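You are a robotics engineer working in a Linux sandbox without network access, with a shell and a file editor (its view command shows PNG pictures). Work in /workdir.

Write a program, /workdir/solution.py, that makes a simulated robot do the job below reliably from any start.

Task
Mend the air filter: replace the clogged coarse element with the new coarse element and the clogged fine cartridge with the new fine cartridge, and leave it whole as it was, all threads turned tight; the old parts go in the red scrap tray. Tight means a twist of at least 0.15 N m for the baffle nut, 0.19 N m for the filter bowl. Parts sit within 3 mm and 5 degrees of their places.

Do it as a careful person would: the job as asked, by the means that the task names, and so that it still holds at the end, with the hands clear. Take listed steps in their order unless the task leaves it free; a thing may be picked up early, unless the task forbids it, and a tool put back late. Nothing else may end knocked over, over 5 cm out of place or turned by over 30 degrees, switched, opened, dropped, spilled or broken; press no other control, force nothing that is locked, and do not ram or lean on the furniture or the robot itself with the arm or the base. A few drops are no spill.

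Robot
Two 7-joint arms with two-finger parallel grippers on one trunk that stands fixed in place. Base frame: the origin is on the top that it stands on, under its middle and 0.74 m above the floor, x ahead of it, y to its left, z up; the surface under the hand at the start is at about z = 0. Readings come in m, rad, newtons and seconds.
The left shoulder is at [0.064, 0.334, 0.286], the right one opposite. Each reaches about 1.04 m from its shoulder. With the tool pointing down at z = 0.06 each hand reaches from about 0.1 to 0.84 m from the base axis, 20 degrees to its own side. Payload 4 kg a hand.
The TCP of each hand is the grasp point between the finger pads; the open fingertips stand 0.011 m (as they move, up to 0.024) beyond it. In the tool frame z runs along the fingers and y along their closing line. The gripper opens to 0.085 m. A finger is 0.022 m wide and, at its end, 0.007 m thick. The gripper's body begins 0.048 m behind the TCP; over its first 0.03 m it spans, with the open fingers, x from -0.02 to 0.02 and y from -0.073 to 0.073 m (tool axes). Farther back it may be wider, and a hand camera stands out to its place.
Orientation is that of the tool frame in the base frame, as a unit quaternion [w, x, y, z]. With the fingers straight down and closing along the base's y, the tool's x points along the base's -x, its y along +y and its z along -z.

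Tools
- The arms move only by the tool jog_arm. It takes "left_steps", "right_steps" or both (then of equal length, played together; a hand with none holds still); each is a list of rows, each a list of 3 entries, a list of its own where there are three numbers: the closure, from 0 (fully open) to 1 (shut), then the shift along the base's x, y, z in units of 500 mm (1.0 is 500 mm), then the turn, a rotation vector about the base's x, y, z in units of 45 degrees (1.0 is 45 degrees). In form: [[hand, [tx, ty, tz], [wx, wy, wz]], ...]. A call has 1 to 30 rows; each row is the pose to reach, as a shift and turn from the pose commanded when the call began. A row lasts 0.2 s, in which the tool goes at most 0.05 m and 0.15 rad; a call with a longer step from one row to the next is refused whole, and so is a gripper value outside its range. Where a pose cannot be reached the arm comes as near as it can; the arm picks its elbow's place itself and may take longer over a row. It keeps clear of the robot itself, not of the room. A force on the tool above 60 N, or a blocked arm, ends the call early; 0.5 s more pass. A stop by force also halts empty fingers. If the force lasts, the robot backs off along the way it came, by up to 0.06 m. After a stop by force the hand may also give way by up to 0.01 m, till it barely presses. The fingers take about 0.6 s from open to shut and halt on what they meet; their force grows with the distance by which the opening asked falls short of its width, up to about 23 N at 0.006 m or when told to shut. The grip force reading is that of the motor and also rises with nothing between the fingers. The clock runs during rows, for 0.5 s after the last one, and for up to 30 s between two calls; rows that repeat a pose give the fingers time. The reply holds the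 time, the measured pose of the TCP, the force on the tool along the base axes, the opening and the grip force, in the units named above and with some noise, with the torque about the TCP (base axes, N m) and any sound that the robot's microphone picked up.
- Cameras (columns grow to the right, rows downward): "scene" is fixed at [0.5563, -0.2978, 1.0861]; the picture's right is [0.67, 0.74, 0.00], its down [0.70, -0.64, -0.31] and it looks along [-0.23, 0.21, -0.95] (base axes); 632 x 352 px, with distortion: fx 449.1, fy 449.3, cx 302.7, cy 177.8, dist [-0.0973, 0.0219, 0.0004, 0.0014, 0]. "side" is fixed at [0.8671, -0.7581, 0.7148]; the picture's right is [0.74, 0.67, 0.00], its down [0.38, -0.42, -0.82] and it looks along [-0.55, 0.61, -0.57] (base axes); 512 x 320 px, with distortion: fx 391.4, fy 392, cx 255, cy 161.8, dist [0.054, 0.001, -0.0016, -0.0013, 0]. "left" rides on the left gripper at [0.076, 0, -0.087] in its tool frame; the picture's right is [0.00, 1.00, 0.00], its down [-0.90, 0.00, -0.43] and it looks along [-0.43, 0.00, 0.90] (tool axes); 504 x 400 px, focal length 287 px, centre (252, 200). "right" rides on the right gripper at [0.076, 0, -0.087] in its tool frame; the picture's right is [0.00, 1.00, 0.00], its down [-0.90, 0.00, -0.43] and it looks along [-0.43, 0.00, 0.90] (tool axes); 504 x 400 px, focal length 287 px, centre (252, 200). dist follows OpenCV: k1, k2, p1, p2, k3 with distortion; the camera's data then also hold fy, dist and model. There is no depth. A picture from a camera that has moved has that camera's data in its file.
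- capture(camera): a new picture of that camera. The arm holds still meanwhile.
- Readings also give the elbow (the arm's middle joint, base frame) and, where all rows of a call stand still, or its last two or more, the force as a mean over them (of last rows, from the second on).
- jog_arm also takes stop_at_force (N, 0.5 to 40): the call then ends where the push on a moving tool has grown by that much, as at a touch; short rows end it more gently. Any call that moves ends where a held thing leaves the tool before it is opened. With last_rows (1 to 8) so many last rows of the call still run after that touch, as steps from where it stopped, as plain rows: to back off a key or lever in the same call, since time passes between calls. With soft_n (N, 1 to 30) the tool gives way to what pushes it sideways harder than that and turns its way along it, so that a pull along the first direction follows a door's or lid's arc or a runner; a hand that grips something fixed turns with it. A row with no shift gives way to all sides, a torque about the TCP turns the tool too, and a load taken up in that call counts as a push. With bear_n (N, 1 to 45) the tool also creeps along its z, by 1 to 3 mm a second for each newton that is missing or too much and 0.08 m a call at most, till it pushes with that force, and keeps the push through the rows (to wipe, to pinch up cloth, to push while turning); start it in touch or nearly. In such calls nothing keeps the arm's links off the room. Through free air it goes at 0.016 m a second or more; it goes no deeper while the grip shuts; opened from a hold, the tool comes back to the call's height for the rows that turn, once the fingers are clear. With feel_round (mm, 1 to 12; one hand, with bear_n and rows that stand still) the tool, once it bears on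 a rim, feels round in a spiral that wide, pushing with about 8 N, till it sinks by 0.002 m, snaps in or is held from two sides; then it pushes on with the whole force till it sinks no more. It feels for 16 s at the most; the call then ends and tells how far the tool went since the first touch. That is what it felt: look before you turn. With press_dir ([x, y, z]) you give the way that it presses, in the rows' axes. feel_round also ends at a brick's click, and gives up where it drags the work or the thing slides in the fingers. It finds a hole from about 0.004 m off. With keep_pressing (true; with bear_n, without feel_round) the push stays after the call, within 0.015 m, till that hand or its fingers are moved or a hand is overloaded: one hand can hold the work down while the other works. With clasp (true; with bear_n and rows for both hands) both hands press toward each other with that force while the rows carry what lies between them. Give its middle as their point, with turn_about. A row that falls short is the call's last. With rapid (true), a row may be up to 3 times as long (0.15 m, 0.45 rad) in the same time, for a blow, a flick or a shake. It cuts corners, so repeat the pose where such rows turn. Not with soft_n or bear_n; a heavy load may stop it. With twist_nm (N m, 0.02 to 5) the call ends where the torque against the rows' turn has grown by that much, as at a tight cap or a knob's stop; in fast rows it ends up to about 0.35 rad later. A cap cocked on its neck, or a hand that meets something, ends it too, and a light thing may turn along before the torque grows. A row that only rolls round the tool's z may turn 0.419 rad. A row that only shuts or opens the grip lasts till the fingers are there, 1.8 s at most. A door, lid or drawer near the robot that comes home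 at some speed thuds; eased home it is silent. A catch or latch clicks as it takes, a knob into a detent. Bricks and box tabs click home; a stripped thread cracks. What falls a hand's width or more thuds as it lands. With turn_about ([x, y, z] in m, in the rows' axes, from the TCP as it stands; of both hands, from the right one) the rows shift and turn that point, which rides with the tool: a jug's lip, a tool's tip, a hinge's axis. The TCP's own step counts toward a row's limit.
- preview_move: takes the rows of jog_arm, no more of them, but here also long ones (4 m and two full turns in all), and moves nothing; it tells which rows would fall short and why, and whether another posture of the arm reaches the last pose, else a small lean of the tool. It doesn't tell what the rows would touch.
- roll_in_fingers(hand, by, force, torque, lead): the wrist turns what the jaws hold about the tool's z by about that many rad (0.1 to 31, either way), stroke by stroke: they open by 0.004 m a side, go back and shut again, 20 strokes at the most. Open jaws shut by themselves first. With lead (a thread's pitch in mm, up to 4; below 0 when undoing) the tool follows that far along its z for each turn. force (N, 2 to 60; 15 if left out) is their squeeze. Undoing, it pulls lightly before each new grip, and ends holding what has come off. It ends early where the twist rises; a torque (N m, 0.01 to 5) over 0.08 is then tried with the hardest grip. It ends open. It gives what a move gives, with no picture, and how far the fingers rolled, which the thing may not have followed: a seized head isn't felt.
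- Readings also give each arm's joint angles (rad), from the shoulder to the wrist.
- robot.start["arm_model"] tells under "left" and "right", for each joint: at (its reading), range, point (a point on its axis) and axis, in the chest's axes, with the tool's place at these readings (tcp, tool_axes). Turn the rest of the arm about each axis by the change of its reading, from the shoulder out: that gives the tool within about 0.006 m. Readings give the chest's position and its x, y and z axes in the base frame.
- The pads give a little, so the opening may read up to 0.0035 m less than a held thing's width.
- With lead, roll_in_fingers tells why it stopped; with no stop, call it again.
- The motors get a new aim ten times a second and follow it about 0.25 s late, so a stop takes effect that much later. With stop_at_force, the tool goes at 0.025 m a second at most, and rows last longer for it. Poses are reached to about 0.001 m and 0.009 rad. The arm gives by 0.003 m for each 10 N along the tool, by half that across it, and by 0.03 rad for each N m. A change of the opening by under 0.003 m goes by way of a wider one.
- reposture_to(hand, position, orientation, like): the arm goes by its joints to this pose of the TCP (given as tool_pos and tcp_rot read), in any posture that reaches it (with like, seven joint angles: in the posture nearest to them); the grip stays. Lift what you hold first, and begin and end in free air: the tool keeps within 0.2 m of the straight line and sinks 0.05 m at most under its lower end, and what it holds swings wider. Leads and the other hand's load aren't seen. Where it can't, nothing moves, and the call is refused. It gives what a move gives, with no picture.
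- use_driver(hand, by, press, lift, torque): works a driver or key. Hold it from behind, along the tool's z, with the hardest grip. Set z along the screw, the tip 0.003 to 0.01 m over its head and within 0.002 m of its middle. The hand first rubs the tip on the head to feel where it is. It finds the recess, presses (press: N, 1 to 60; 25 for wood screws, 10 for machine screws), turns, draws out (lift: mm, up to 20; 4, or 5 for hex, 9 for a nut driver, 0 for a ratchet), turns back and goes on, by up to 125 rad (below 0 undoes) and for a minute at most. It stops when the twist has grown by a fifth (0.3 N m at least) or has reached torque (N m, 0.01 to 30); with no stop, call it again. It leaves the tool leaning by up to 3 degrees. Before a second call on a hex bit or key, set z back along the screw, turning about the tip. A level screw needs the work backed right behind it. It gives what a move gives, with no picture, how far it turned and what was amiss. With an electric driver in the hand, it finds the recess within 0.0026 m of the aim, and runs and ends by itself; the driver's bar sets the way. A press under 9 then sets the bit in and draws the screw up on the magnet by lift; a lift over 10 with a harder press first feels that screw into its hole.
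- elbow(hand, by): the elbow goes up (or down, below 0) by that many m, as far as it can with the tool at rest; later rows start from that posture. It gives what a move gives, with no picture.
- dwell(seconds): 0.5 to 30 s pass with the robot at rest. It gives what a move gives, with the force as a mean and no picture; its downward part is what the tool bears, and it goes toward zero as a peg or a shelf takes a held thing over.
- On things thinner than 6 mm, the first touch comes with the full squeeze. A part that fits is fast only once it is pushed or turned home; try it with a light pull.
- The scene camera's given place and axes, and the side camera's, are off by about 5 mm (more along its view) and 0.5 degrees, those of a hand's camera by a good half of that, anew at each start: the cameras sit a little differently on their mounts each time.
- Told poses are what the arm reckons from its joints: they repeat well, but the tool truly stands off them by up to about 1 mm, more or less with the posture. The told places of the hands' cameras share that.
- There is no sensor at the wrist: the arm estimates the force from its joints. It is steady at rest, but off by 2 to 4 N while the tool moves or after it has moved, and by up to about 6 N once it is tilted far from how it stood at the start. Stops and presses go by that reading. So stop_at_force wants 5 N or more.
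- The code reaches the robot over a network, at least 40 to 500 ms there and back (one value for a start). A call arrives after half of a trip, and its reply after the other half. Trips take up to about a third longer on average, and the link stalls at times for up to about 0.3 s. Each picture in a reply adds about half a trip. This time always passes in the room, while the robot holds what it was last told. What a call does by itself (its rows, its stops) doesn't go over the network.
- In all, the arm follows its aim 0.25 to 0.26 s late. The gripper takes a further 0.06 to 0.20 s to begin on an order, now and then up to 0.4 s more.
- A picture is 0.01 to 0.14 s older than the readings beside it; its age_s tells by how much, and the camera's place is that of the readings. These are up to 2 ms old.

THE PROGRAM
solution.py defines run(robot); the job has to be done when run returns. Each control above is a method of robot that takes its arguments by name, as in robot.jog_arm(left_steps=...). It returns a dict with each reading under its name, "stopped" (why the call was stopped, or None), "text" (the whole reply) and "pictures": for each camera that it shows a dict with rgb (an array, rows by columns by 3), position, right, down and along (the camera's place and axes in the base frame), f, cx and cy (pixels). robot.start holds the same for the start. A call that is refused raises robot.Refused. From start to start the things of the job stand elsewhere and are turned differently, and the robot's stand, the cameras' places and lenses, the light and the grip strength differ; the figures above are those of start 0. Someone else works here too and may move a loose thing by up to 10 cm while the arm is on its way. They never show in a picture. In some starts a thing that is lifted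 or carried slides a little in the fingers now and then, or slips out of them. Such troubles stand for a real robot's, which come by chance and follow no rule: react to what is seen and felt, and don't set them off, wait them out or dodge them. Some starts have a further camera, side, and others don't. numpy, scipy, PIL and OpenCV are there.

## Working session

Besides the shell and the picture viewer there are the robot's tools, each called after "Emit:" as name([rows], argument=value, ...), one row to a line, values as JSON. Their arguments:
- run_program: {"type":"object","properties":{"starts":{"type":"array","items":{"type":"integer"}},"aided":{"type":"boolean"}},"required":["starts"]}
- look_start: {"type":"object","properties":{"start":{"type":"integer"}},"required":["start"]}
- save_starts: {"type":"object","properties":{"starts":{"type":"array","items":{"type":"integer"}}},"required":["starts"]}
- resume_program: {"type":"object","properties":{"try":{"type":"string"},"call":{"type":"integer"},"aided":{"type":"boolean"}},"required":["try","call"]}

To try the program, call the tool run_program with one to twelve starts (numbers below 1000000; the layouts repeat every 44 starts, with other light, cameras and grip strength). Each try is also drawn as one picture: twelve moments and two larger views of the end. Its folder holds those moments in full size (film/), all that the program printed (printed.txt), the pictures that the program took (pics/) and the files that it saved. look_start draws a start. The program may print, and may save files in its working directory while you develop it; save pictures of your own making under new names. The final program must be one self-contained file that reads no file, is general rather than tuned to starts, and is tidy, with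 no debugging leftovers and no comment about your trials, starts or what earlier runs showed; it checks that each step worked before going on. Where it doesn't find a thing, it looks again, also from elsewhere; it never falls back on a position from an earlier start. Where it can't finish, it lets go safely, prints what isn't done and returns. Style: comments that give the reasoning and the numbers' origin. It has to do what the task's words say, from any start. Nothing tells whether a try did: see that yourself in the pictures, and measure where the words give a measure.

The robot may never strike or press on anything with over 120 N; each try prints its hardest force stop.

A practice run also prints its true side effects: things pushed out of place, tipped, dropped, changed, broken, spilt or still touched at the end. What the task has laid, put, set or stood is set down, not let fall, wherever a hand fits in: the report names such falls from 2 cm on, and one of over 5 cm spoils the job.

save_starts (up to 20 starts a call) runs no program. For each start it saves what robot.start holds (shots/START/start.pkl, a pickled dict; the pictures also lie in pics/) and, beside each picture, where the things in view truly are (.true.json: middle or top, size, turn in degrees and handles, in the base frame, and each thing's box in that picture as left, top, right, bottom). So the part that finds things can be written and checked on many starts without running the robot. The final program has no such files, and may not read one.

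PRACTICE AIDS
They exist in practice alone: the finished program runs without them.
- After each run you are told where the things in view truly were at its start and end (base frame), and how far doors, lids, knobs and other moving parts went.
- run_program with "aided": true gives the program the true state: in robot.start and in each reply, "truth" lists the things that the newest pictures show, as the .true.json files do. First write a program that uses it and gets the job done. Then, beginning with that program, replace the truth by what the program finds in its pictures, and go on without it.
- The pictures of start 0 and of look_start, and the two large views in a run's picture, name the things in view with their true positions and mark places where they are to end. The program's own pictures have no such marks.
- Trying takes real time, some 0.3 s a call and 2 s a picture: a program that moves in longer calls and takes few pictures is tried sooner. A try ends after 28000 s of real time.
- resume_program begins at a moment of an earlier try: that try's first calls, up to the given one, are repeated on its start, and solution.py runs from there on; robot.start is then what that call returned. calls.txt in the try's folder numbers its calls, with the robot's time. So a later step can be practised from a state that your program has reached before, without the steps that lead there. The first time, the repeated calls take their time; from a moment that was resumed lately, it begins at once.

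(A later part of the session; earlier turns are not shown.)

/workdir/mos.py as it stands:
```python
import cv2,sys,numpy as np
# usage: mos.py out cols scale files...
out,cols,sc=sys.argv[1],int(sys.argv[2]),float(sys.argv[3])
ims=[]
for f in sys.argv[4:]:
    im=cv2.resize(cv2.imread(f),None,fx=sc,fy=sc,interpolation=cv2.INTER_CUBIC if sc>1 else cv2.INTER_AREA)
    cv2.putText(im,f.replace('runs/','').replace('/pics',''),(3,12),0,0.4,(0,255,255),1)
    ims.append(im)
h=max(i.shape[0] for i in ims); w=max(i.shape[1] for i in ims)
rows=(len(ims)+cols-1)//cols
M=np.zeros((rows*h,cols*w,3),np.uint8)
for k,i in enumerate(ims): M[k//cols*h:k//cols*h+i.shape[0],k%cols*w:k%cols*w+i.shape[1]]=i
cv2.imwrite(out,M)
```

View /workdir/start0/pics/000_scene.png

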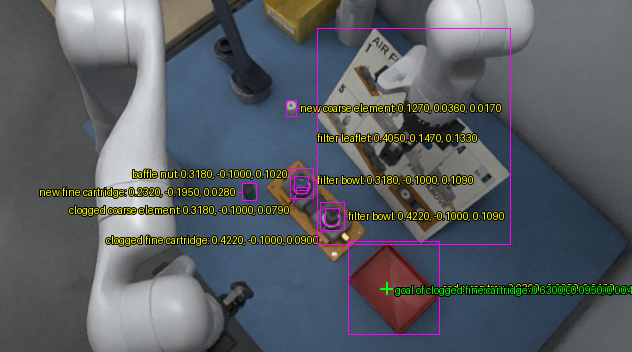

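```bash
cd /workdir && cat lay.py && python lay.py; ls shots/0 shots/0/pics; cat shots/0/pics/*scene*.json | head -c 3000
```

```text
import json,pickle,numpy as np,glob
for i in range(48):
    s=pickle.load(open(f'shots/{i}/start.pkl','rb'))
    th={}
    for f in glob.glob(f'shots/{i}/pics/*.true.json'):
        for t in json.load(open(f))['things']:
            if 'centre' in t: th[t['name']]=t
            elif 'top' in t and t['name'] not in th: th[t['name']]=dict(t,centre=t['top'])
    def g(n): 
        t=th.get(n); return '(%6.3f %6.3f)'%tuple(t['centre'][:2]) if t else '      --       '
    print('%2d'%i,len(s['pictures']),'C',g('clogged coarse element'),'F',g('clogged fine cartridge'),'nc',g('new coarse element'),'nf',g('new fine cartridge'),'tray',g('red scrap tray'),'leaf',g('filter leaflet'),th.get('filter leaflet',{}).get('yaw'), [k for k in th if k not in ('clogged coarse element','clogged fine cartridge','new coarse element','new fine cartridge','red scrap tray','filter leaflet','baffle nut','filter bowl')], th.get('new fine cartridge',{}).get('tilt'),th.get('new coarse element',{}).get('tilt'))
 0 4 C ( 0.318 -0.100) F ( 0.422 -0.100) nc ( 0.127  0.036) nf ( 0.232 -0.195) tray ( 0.630 -0.095) leaf ( 0.405  0.147) -6.0 [] 0 0
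 1 4 C ( 0.200 -0.018) F ( 0.200 -0.122) nc ( 0.090  0.148) nf ( 0.107  0.258) tray ( 0.205 -0.330) leaf ( 0.488 -0.097) -87.0 [] 0 0
 2 4 C ( 0.200  0.082) F ( 0.200 -0.022) nc ( 0.300  0.085) nf ( 0.148  0.262) tray ( 0.205 -0.230) leaf ( 0.512 -0.007) -83.0 [] 0 0
 3 4 C ( 0.200 -0.018) F ( 0.200 -0.122) nc ( 0.284  0.215) nf ( 0.196  0.144) tray ( 0.205 -0.330) leaf ( 0.489 -0.104) -103.0 [] 0 0
 4 4 C ( 0.200  0.132) F ( 0.200  0.028) nc ( 0.103  0.139) nf ( 0.203  0.284) tray ( 0.205 -0.180) leaf ( 0.500  0.216) -94.0 ['parts bin'] 0 0
 5 4 C ( 0.318 -0.100) F ( 0.422 -0.100) nc ( 0.100 -0.225) nf ( 0.318  0.043) tray ( 0.630 -0.095) leaf ( 0.370  0.248) 13.0 [] 0 0
 6 4 C ( 0.150  0.132) F ( 0.150  0.028) nc ( 0.196  0.358) nf ( 0.166  0.246) tray ( 0.155 -0.180) leaf ( 0.456  0.124) -82.0 ['parts bin'] 0 0
 7 4 C ( 0.318 -0.100) F ( 0.422 -0.100) nc ( 0.184 -0.017) nf ( 0.040 -0.166) tray ( 0.630 -0.095) leaf ( 0.452  0.125) -9.0 [] 0 0
 8 4 C ( 0.150  0.132) F ( 0.150  0.028) nc ( 0.281  0.034) nf ( 0.198  0.247) tray ( 0.155 -0.180) leaf ( 0.478  0.042) -82.0 [] 0 0
 9 4 C ( 0.318 -0.100) F ( 0.422 -0.100) nc ( 0.213  0.015) nf ( 0.268 -0.226) tray ( 0.630 -0.095) leaf ( 0.489  0.127) -2.0 [] 0 0
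10 4 C ( 0.200  0.082) F ( 0.200 -0.022) nc ( 0.105  0.089) nf ( 0.003  0.146) tray ( 0.205 -0.230) leaf ( 0.490 -0.062) -102.0 [] 0 0
11 4 C ( 0.318 -0.100) F ( 0.422 -0.100) nc ( 0.497 -0.240) nf ( 0.111 -0.045) tray ( 0.630 -0.095) leaf ( 0.442  0.173) 16.0 [] 0 0
12 4 C ( 0.318 -0.100) F ( 0.422 -0.100) nc ( 0.064 -0.225) nf ( 0.144  0.057) tray ( 0.630 -0.095) leaf ( 0.450  0.112) -8.0 [] 0 0
13 4 C ( 0.200  0.082) F ( 0.200 -0.022) nc ( 0.151  0.211) nf ( 0.296  0.027) tray ( 0.205 -0.230) leaf ( 0.481 -0.050) -78.0 [] 0 0
14 4 C ( 0.318 -0.100) F ( 0.422 -0.100) nc ( 0.153  0.011) nf ( 0.116 -0.094) tray ( 0.630 -0.095) leaf ( 0.471  0.151) 14.0 [] 0 0
15 4 C ( 0.200  0.132) F ( 0.200  0.028) nc ( 0.229  0.331) nf ( 0.097  0.096) tray ( 0.205 -0.180) leaf ( 0.499  0.182) -86.0 ['parts bin'] 0 0
16 4 C ( 0.150 -0.232) F ( 0.150 -0.128) nc ( 0.259 -0.229) nf ( 0.262 -0.388) tray ( 0.145  0.080) leaf       --        None [] 0 0
17 4 C ( 0.318 -0.100) F ( 0.422 -0.100) nc ( 0.310 -0.228) nf ( 0.160 -0.065) tray ( 0.630 -0.095) leaf ( 0.466  0.179) 0.0 [] 0 0
18 4 C ( 0.200 -0.118) F ( 0.200 -0.222) nc ( 0.378 -0.150) nf ( 0.104  0.184) tray ( 0.205 -0.430) leaf ( 0.524 -0.088) -95.0 [] 0 0
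19 4 C ( 0.200 -0.118) F ( 0.200 -0.222) nc ( 0.102 -0.230) nf ( 0.158  0.182) tray ( 0.205 -0.430) leaf ( 0.476 -0.159) -103.0 [] 0 0
20 4 C ( 0.318 -0.100) F ( 0.422 -0.100) nc ( 0.120 -0.072) nf ( 0.346 -0.211) tray ( 0.630 -0.095) leaf ( 0.321  0.125) 0.0 [] 0 0
21 4 C ( 0.318 -0.100) F ( 0.422 -0.100) nc ( 0.208 -0.152) nf ( 0.183  0.094) tray ( 0.630 -0.095) leaf ( 0.443  0.083) 0.0 [] 0 0
22 4 C ( 0.318 -0.100) F ( 0.422 -0.100) nc ( 0.118 -0.240) nf ( 0.306 -0.238) tray ( 0.630 -0.095) leaf ( 0.402  0.186) 8.0 [] 0 0
23 4 C ( 0.318 -0.100) F ( 0.422 -0.100) nc ( 0.066 -0.214) nf ( 0.200 -0.052) tray ( 0.630 -0.095) leaf ( 0.333  0.121) 7.0 [] 0 0
24 4 C ( 0.200  0.082) F ( 0.200 -0.022) nc ( 0.183  0.238) nf ( 0.054  0.128) tray ( 0.205 -0.230) leaf ( 0.455  0.067) -69.0 ['parts bin'] 0 0
25 4 C ( 0.318 -0.100) F ( 0.422 -0.100) nc ( 0.109 -0.049) nf ( 0.206 -0.148) tray ( 0.630 -0.095) leaf ( 0.288  0.114) -6.0 [] 0 0
26 4 C ( 0.318 -0.100) F ( 0.422 -0.100) nc ( 0.188  0.097) nf ( 0.239 -0.186) tray ( 0.630 -0.095) leaf ( 0.456  0.152) 3.0 [] 0 0
27 4 C ( 0.200  0.082) F ( 0.200 -0.022) nc ( 0.216  0.218) nf ( 0.303  0.265) tray ( 0.205 -0.230) leaf ( 0.474 -0.009) -70.0 [] 0 0
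28 4 C ( 0.200  0.082) F ( 0.200 -0.022) nc ( 0.233  0.299) nf ( 0.354  0.140) tray ( 0.205 -0.230) leaf ( 0.530 -0.011) -93.0 [] 0 0
29 4 C ( 0.318 -0.100) F ( 0.422 -0.100) nc ( 0.148  0.101) nf ( 0.048 -0.216) tray ( 0.630 -0.095) leaf ( 0.421  0.185) 8.0 [] 0 0
30 4 C ( 0.200 -0.018) F ( 0.200 -0.122) nc ( 0.174  0.150) nf ( 0.119 -0.062) tray ( 0.205 -0.330) leaf ( 0.539 -0.014) -103.0 [] 0 0
31 4 C ( 0.318 -0.100) F ( 0.422 -0.100) nc ( 0.482 -0.021) nf ( 0.045 -0.167) tray ( 0.630 -0.095) leaf ( 0.427  0.154) 4.0 [] 0 0
32 4 C ( 0.200 -0.118) F ( 0.200 -0.222) nc ( 0.160  0.034) nf ( 0.304 -0.192) tray ( 0.205 -0.430) leaf ( 0.516 -0.168) -111.0 [] 0 0
33 4 C ( 0.318 -0.100) F ( 0.422 -0.100) nc ( 0.152 -0.295) nf ( 0.251 -0.201) tray ( 0.630 -0.095) leaf ( 0.333  0.124) -9.0 [] 0 0
34 4 C ( 0.318 -0.100) F ( 0.422 -0.100) nc ( 0.484 -0.198) nf ( 0.410  0.038) tray ( 0.630 -0.095) leaf ( 0.372  0.241) 15.0 [] 0 0
35 4 C ( 0.318 -0.100) F ( 0.422 -0.100) nc ( 0.104 -0.239) nf ( 0.205 -0.066) tray ( 0.630 -0.095) leaf ( 0.388  0.120) -3.0 [] 0 0
36 4 C ( 0.318 -0.100) F ( 0.422 -0.100) nc ( 0.174 -0.084) nf ( 0.204 -0.149) tray ( 0.630 -0.095) leaf ( 0.387  0.177) -21.0 [] 0 0
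37 4 C ( 0.200  0.082) F ( 0.200 -0.022) nc ( 0.152  0.294) nf ( 0.216  0.272) tray ( 0.205 -0.230) leaf ( 0.505  0.040) -98.0 [] 0 0
38 4 C ( 0.318 -0.100) F ( 0.422 -0.100) nc ( 0.313 -0.230) nf ( 0.302 -0.004) tray ( 0.630 -0.095) leaf ( 0.412  0.196) -15.0 [] 0 0
39 4 C ( 0.200  0.082) F ( 0.200 -0.022) nc ( 0.350  0.180) nf ( 0.043  0.245) tray ( 0.205 -0.230) leaf ( 0.537 -0.040) -104.0 ['parts bin'] 0 0
40 4 C       --        F ( 0.200 -0.022) nc ( 0.200  0.283) nf ( 0.270  0.276) tray ( 0.205 -0.230) leaf ( 0.474  0.154) -77.0 ['parts bin'] 0 0
41 4 C ( 0.200 -0.118) F ( 0.200 -0.222) nc ( 0.025 -0.125) nf ( 0.288  0.183) tray ( 0.205 -0.430) leaf ( 0.537 -0.079) -82.0 [] 0 0
42 4 C ( 0.200  0.082) F ( 0.200 -0.022) nc ( 0.244  0.192) nf ( 0.294  0.028) tray ( 0.205 -0.230) leaf ( 0.492  0.043) -92.0 [] 0 0
43 4 C ( 0.200 -0.018) F ( 0.200 -0.122) nc ( 0.056 -0.123) nf ( 0.287  0.229) tray ( 0.205 -0.330) leaf ( 0.492 -0.110) -83.0 [] 0 0
44 4 C ( 0.318 -0.100) F ( 0.422 -0.100) nc ( 0.127  0.036) nf ( 0.232 -0.195) tray ( 0.630 -0.095) leaf ( 0.405  0.147) -6.0 [] 0 0
45 4 C ( 0.200 -0.018) F ( 0.200 -0.122) nc ( 0.090  0.148) nf ( 0.107  0.258) tray ( 0.205 -0.330) leaf ( 0.488 -0.097) -87.0 [] 0 0
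46 4 C ( 0.200  0.082) F ( 0.200 -0.022) nc ( 0.300  0.085) nf ( 0.148  0.262) tray ( 0.205 -0.230) leaf ( 0.512 -0.007) -83.0 [] 0 0
47 4 C ( 0.200 -0.018) F ( 0.200 -0.122) nc ( 0.284  0.215) nf ( 0.196  0.144) tray ( 0.205 -0.330) leaf ( 0.489 -0.104) -103.0 ['parts bin'] 0 0
shots/0:
pics
start.pkl

shots/0/pics:
000_left.json
000_left.png
000_left.true.json
000_right.json
000_right.png
000_right.true.json
000_scene.json
000_scene.png
000_scene.true.json
000_side.json
000_side.png
000_side.true.json
{"position": [0.5563, -0.2978, 1.0861], "right": [0.6712, 0.7413, 0.0], "down": [0.7038, -0.6372, -0.314], "along": [-0.2328, 0.2107, -0.9494], "f": 449.1, "cx": 302.7, "cy": 177.8, "fy": 449.3, "dist": [-0.0973, 0.0219, 0.0004, 0.0014, 0], "model": "radial", "age_s": 0.108}{"time_s": 0.0, "things": [{"name": "new coarse element", "centre": [0.127, 0.036, 0.017], "size": [0.026, 0.026, 0.034], "yaw": 44.0, "tilt": 0, "foot_top_z": [0.0, 0.034], "box": [286, 100, 296, 116]}, {"name": "new fine cartridge", "centre": [0.232, -0.195, 0.028], "size": [0.028, 0.028, 0.055], "yaw": -66.0, "tilt": 0, "foot_top_z": [0.0, 0.055], "box": [242, 183, 256, 200]}, {"name": "baffle nut", "centre": [0.318, -0.1, 0.102], "size": [0.031, 0.031, 0.013], "yaw": 0.0, "tilt": 0, "foot_top_z": [0.096, 0.109], "box": [294, 176, 308, 190]}, {"name": "filter bowl", "centre": [0.318, -0.1, 0.109], "size": [0.052, 0.051, 0.094], "yaw": 0.0, "tilt": 0, "foot_top_z": [0.062, 0.156], "box": [290, 168, 313, 198]}, {"name": "filter bowl", "centre": [0.422, -0.1, 0.109], "size": [0.052, 0.051, 0.094], "yaw": 0.0, "tilt": 0, "foot_top_z": [0.062, 0.156], "box": [320, 202, 344, 230]}, {"name": "clogged coarse element", "centre": [0.318, -0.1, 0.079], "size": [0.026, 0.026, 0.034], "yaw": 0.0, "tilt": 0, "foot_top_z":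 [0.062, 0.096], "box": [296, 187, 307, 193]}, {"name": "clogged fine cartridge", "centre": [0.422, -0.1, 0.09], "size": [0.028, 0.028, 0.055], "yaw": 0.0, "tilt": 0, "foot_top_z": [0.062, 0.117], "box": [325, 208, 339, 225]}, {"name": "red scrap tray", "top": [0.63, -0.095, 0.004], "size": [0.16, 0.12], "yaw": 0.0}, {"name": "filter leaflet", "centre": [0.405, 0.147, 0.133], "size": [0.42, 0.193, 0.265], "yaw": -6.0, "tilt": 0, "foot_top_z": [0.0, 0.265], "box": [317, 28, 510, 244]}, {"name": "red scrap tray", "centre": [0.63, -0.095, 0.018], "size": [0.17, 0.13, 0.035], "yaw": 0.0, "tilt": 0, "foot_top_z": [0.0, 0.035], "box": [348, 241, 439, 334]}]}
```

```bash
cd /workdir && python mos.py v/sc0.png 3 1 $(for i in $(seq 0 11); do ls shots/$i/pics/*scene.png; done) && python mos.py v/sc1.png 3 1 $(for i in $(seq 12 23); do ls shots/$i/pics/*scene.png; done)
```

```text
(no output)
```

View /workdir/v/sc0.png

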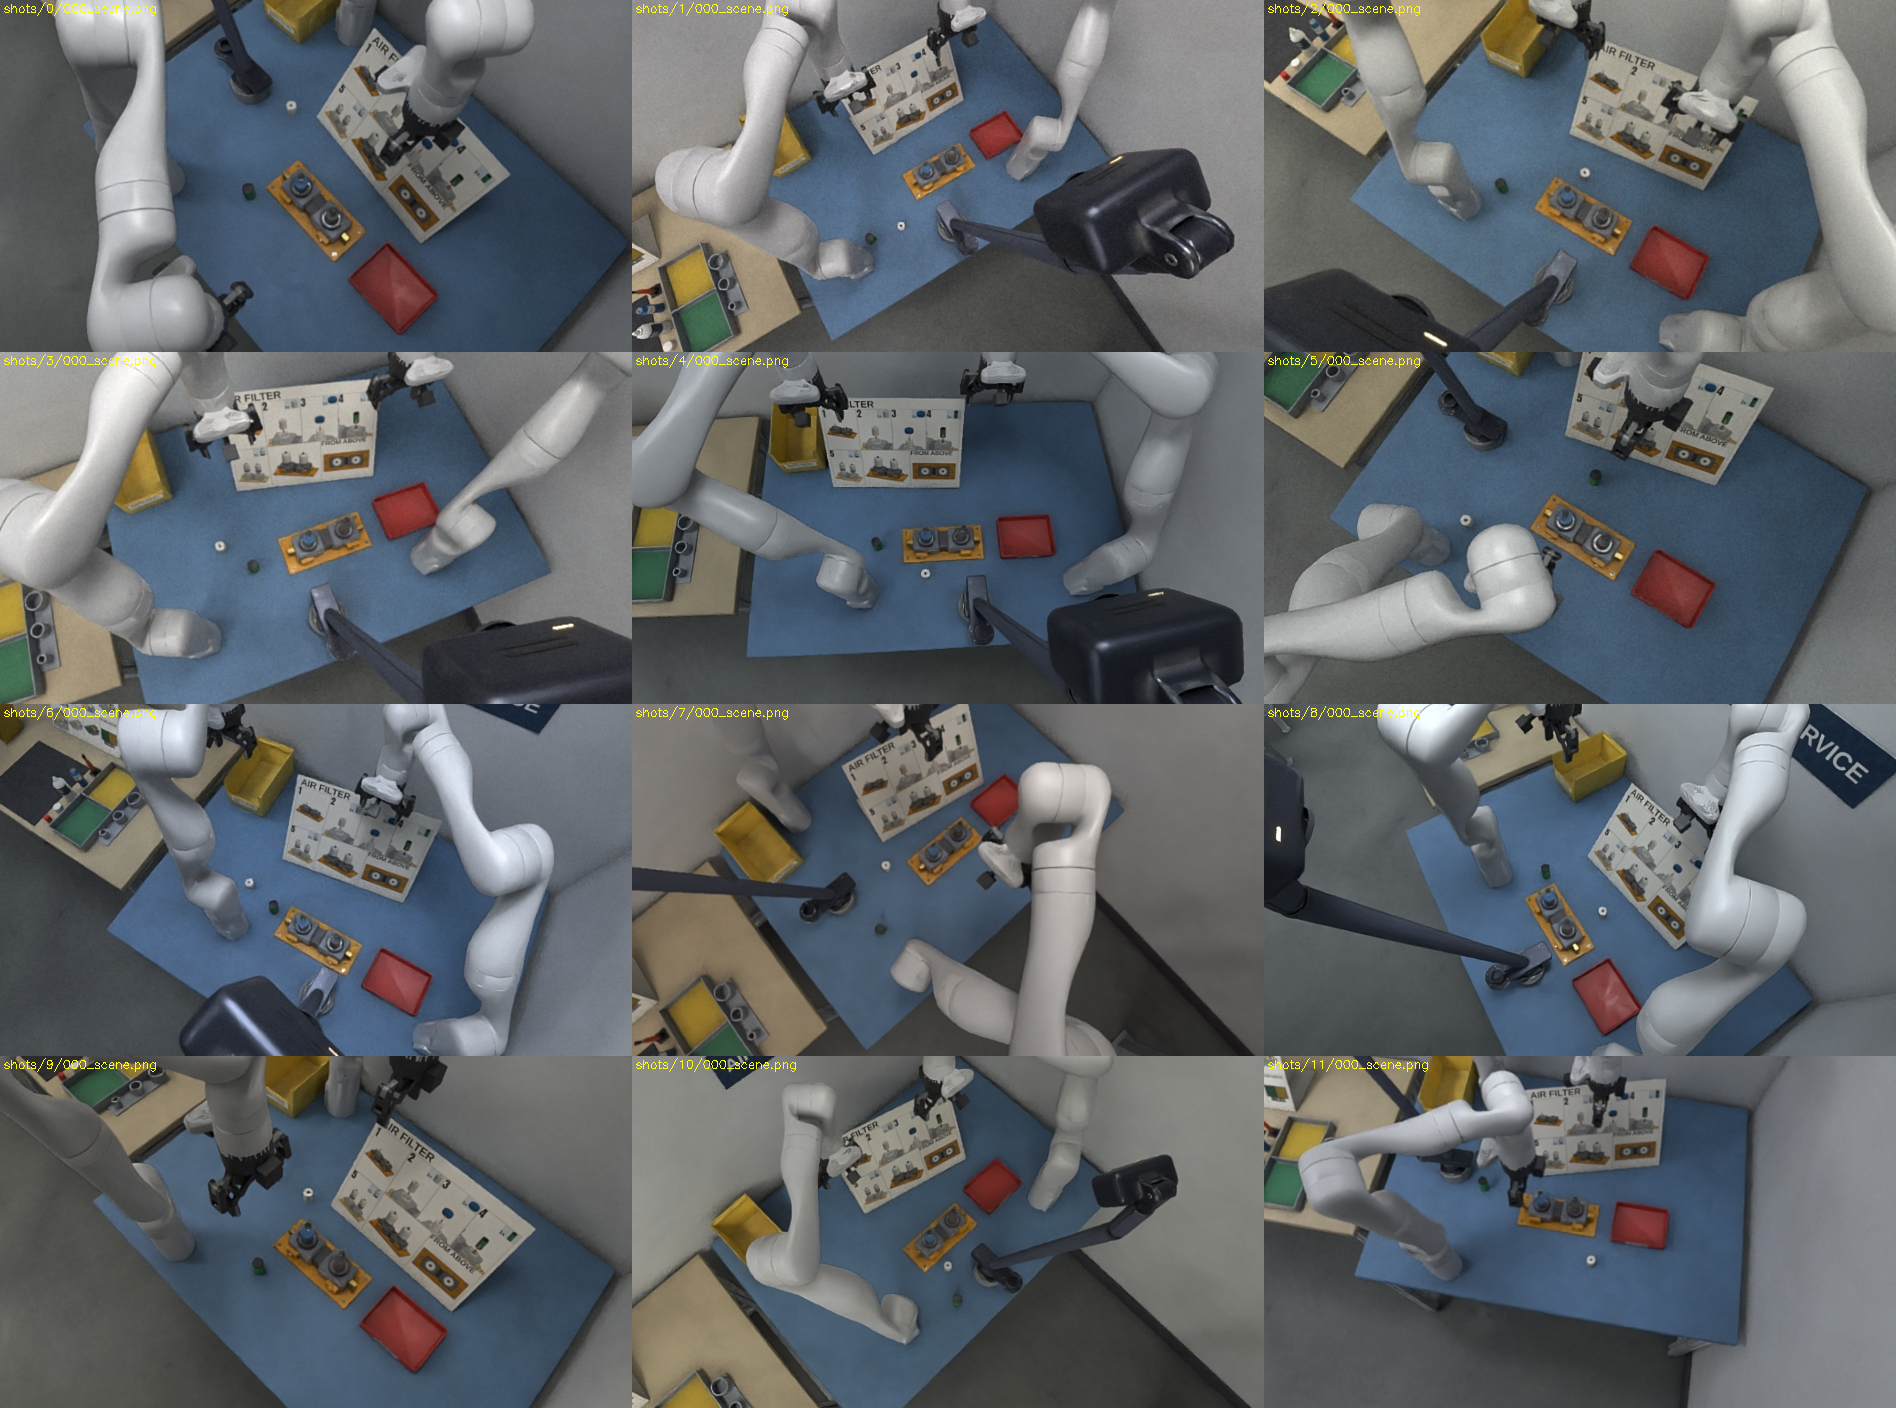

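View /workdir/v/sc1.png

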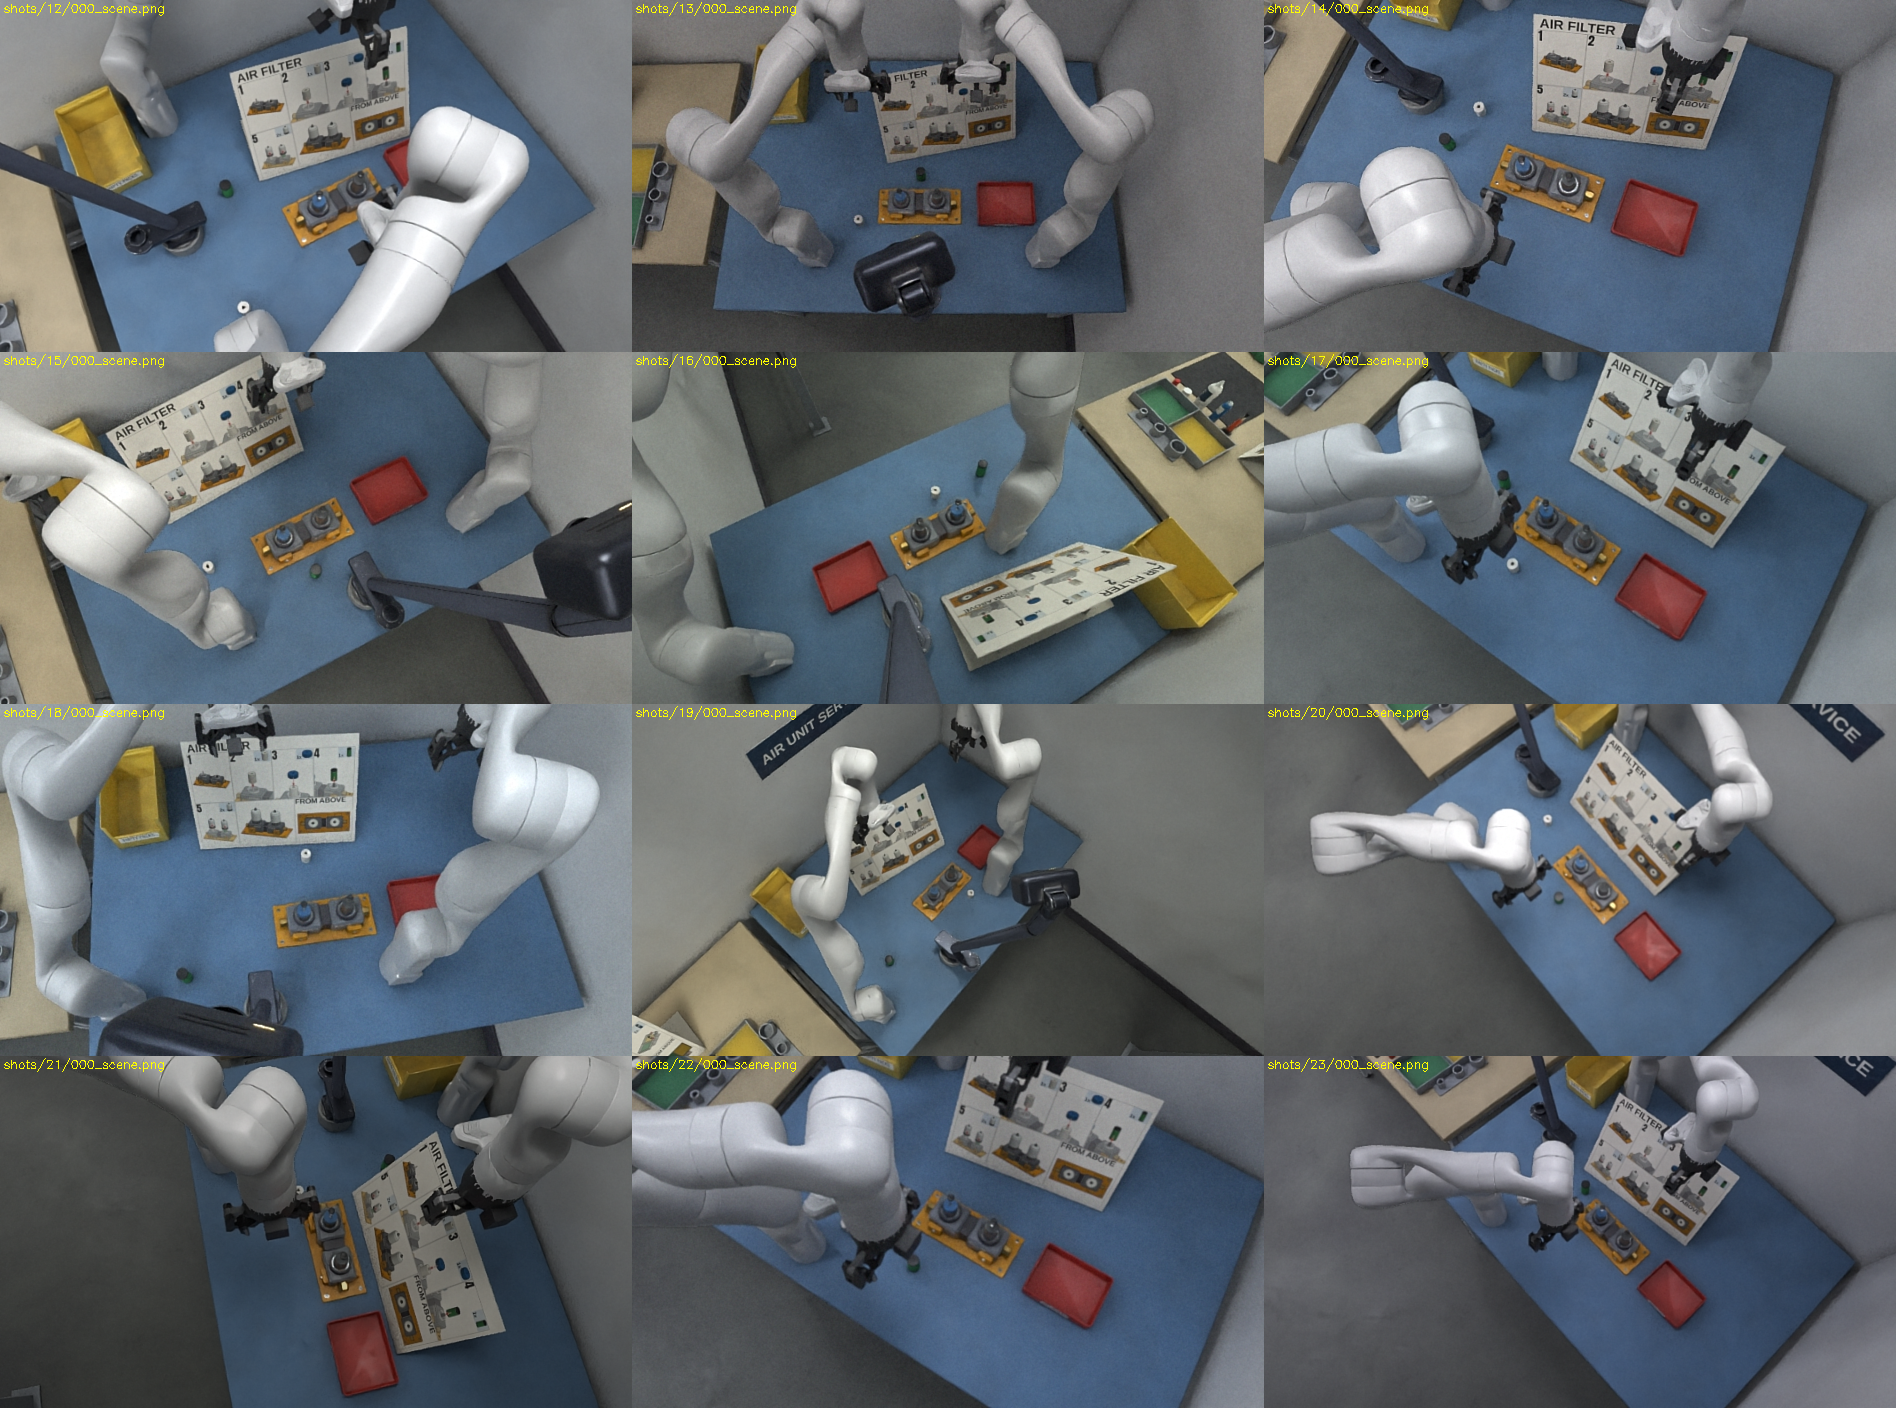

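```bash
cd /workdir && ls runs | tr '\n' ' '; echo; for d in runs/0{01,02,03,04,05,06,07,08,09,10,11,12,13,14,15,16,17,18}*; do echo $d $(ls $d/pics/*.png 2>/dev/null | wc -l); done; ls runs/020_start105/pics/*.png | xargs -n1 basename | tr '\n' ' '; cat solution.py | sed -n '/def run/,$p'
```

```text
004_start1 005_start1 006_start0 007_start0 008_start0 009_start0 010_start0 011_start0 012_start0 013_start0 014_start0 015_start0 016_start0 017_start0 018_start0 019_start1 020_start105 020_start149 020_start17 020_start193 020_start237 020_start281 020_start325 020_start369 020_start413 020_start457 020_start501 020_start61 
runs/001* 0
runs/002* 0
runs/003* 0
runs/004_start1 5
runs/005_start1 16
runs/006_start0 11
runs/007_start0 4
runs/008_start0 21
runs/009_start0 39
runs/010_start0 2
runs/011_start0 12
runs/012_start0 9
runs/013_start0 15
runs/014_start0 10
runs/015_start0 2
runs/016_start0 22
runs/017_start0 9
runs/018_start0 22
000_left.png 000_right.png 000_scene.png 000_side.png 002_scene.png 006_right.png 012_right.png 014_right.png 016_right.png 018_right.png 021_right.png 024_scene.png 025_right.png 028_scene.png 031_right.png 037_right.png 039_right.png 042_right.png 044_right.png 047_right.png 049_right.png 055_scene.png 056_scene.png 059_right.png 062_right.png 065_right.png 067_right.png 069_right.png 073_scene.png 074_right.png def run(robot):
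    L=Arm(robot,'left'); R=Arm(robot,'right'); h='right'
    KL=Kin(robot.start,'left'); KR=Kin(robot.start,'right')
    def T(name,cam='right'):
        r=robot.capture(camera=cam)
        t=[t for t in r['truth'] if t['name']==name]
        return t[0] if t else None
    repo(L,KL,[0.42,0.28,0.42],DOWN)
    for name,zg in (('new coarse element',0.040),('new fine cartridge',0.05))*2:
        t=T(name,'scene') or [t for t in robot.start['truth'] if t['name']==name][0]
        if t['tilt']>10: continue
        c=np.array(t['centre'][:2])
        repo(R,KR,[*c,0.2],Y(2.3)); R.go([*c,0.1],c=0.2); t=T(name)
        if t is None or np.abs(np.array(t['centre'][:2])-c).max()>0.002:
            print(name,'MOVED',c,t and t['centre']); 
            if t is None: R.go([*c,0.2]); continue
            c=np.array(t['centre'][:2]); R.go([*c,0.1])
        fine(R,[*c,zg]); R.go(c=1); t=T(name); rel0=np.array(t['centre'])-R.pos()
        if np.abs(rel0[:2]).max()>0.003: print(name,'off at grasp',rel0)
        try:
            for p in ([*c,0.12],[*c,0.24],[0.4,-0.22,0.24],[*c,0.24],[*c,0.1]):
                R.go(p); t=T(name); d=np.array(t['centre'])-R.pos()-rel0
                if np.abs(d).max()>0.0016 or t['tilt']>1: print(name,'at',p,'slid',d.round(4),t['tilt'],R.last['right_opening'])
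            R.go([*c,zg+0.015]); R.go([*c,zg-0.01],stop_at_force=6)
        except RuntimeError as e:
            print(name,'going to',p,'at',R.pos(),e,[l for l in R.last['text'].split('\n') if not l.startswith(('left','right','chest'))][1:]); robot.dwell(seconds=2); print(T(name,'scene'),T(name))
        R.go(c=0.2); R.go([*R.pos()[:2],0.2])
    print('done')
```

```bash
cd /workdir && python mos.py v/a.png 4 0.9 runs/020_start105/pics/0{06,12,25,31,37,59,62,74}_right.png runs/020_start105/pics/0{24,55,73}_scene.png; python mos.py v/b.png 4 0.9 $(ls runs/008_start0/pics/*_right.png | head -16)
```

```text
(no output)
```

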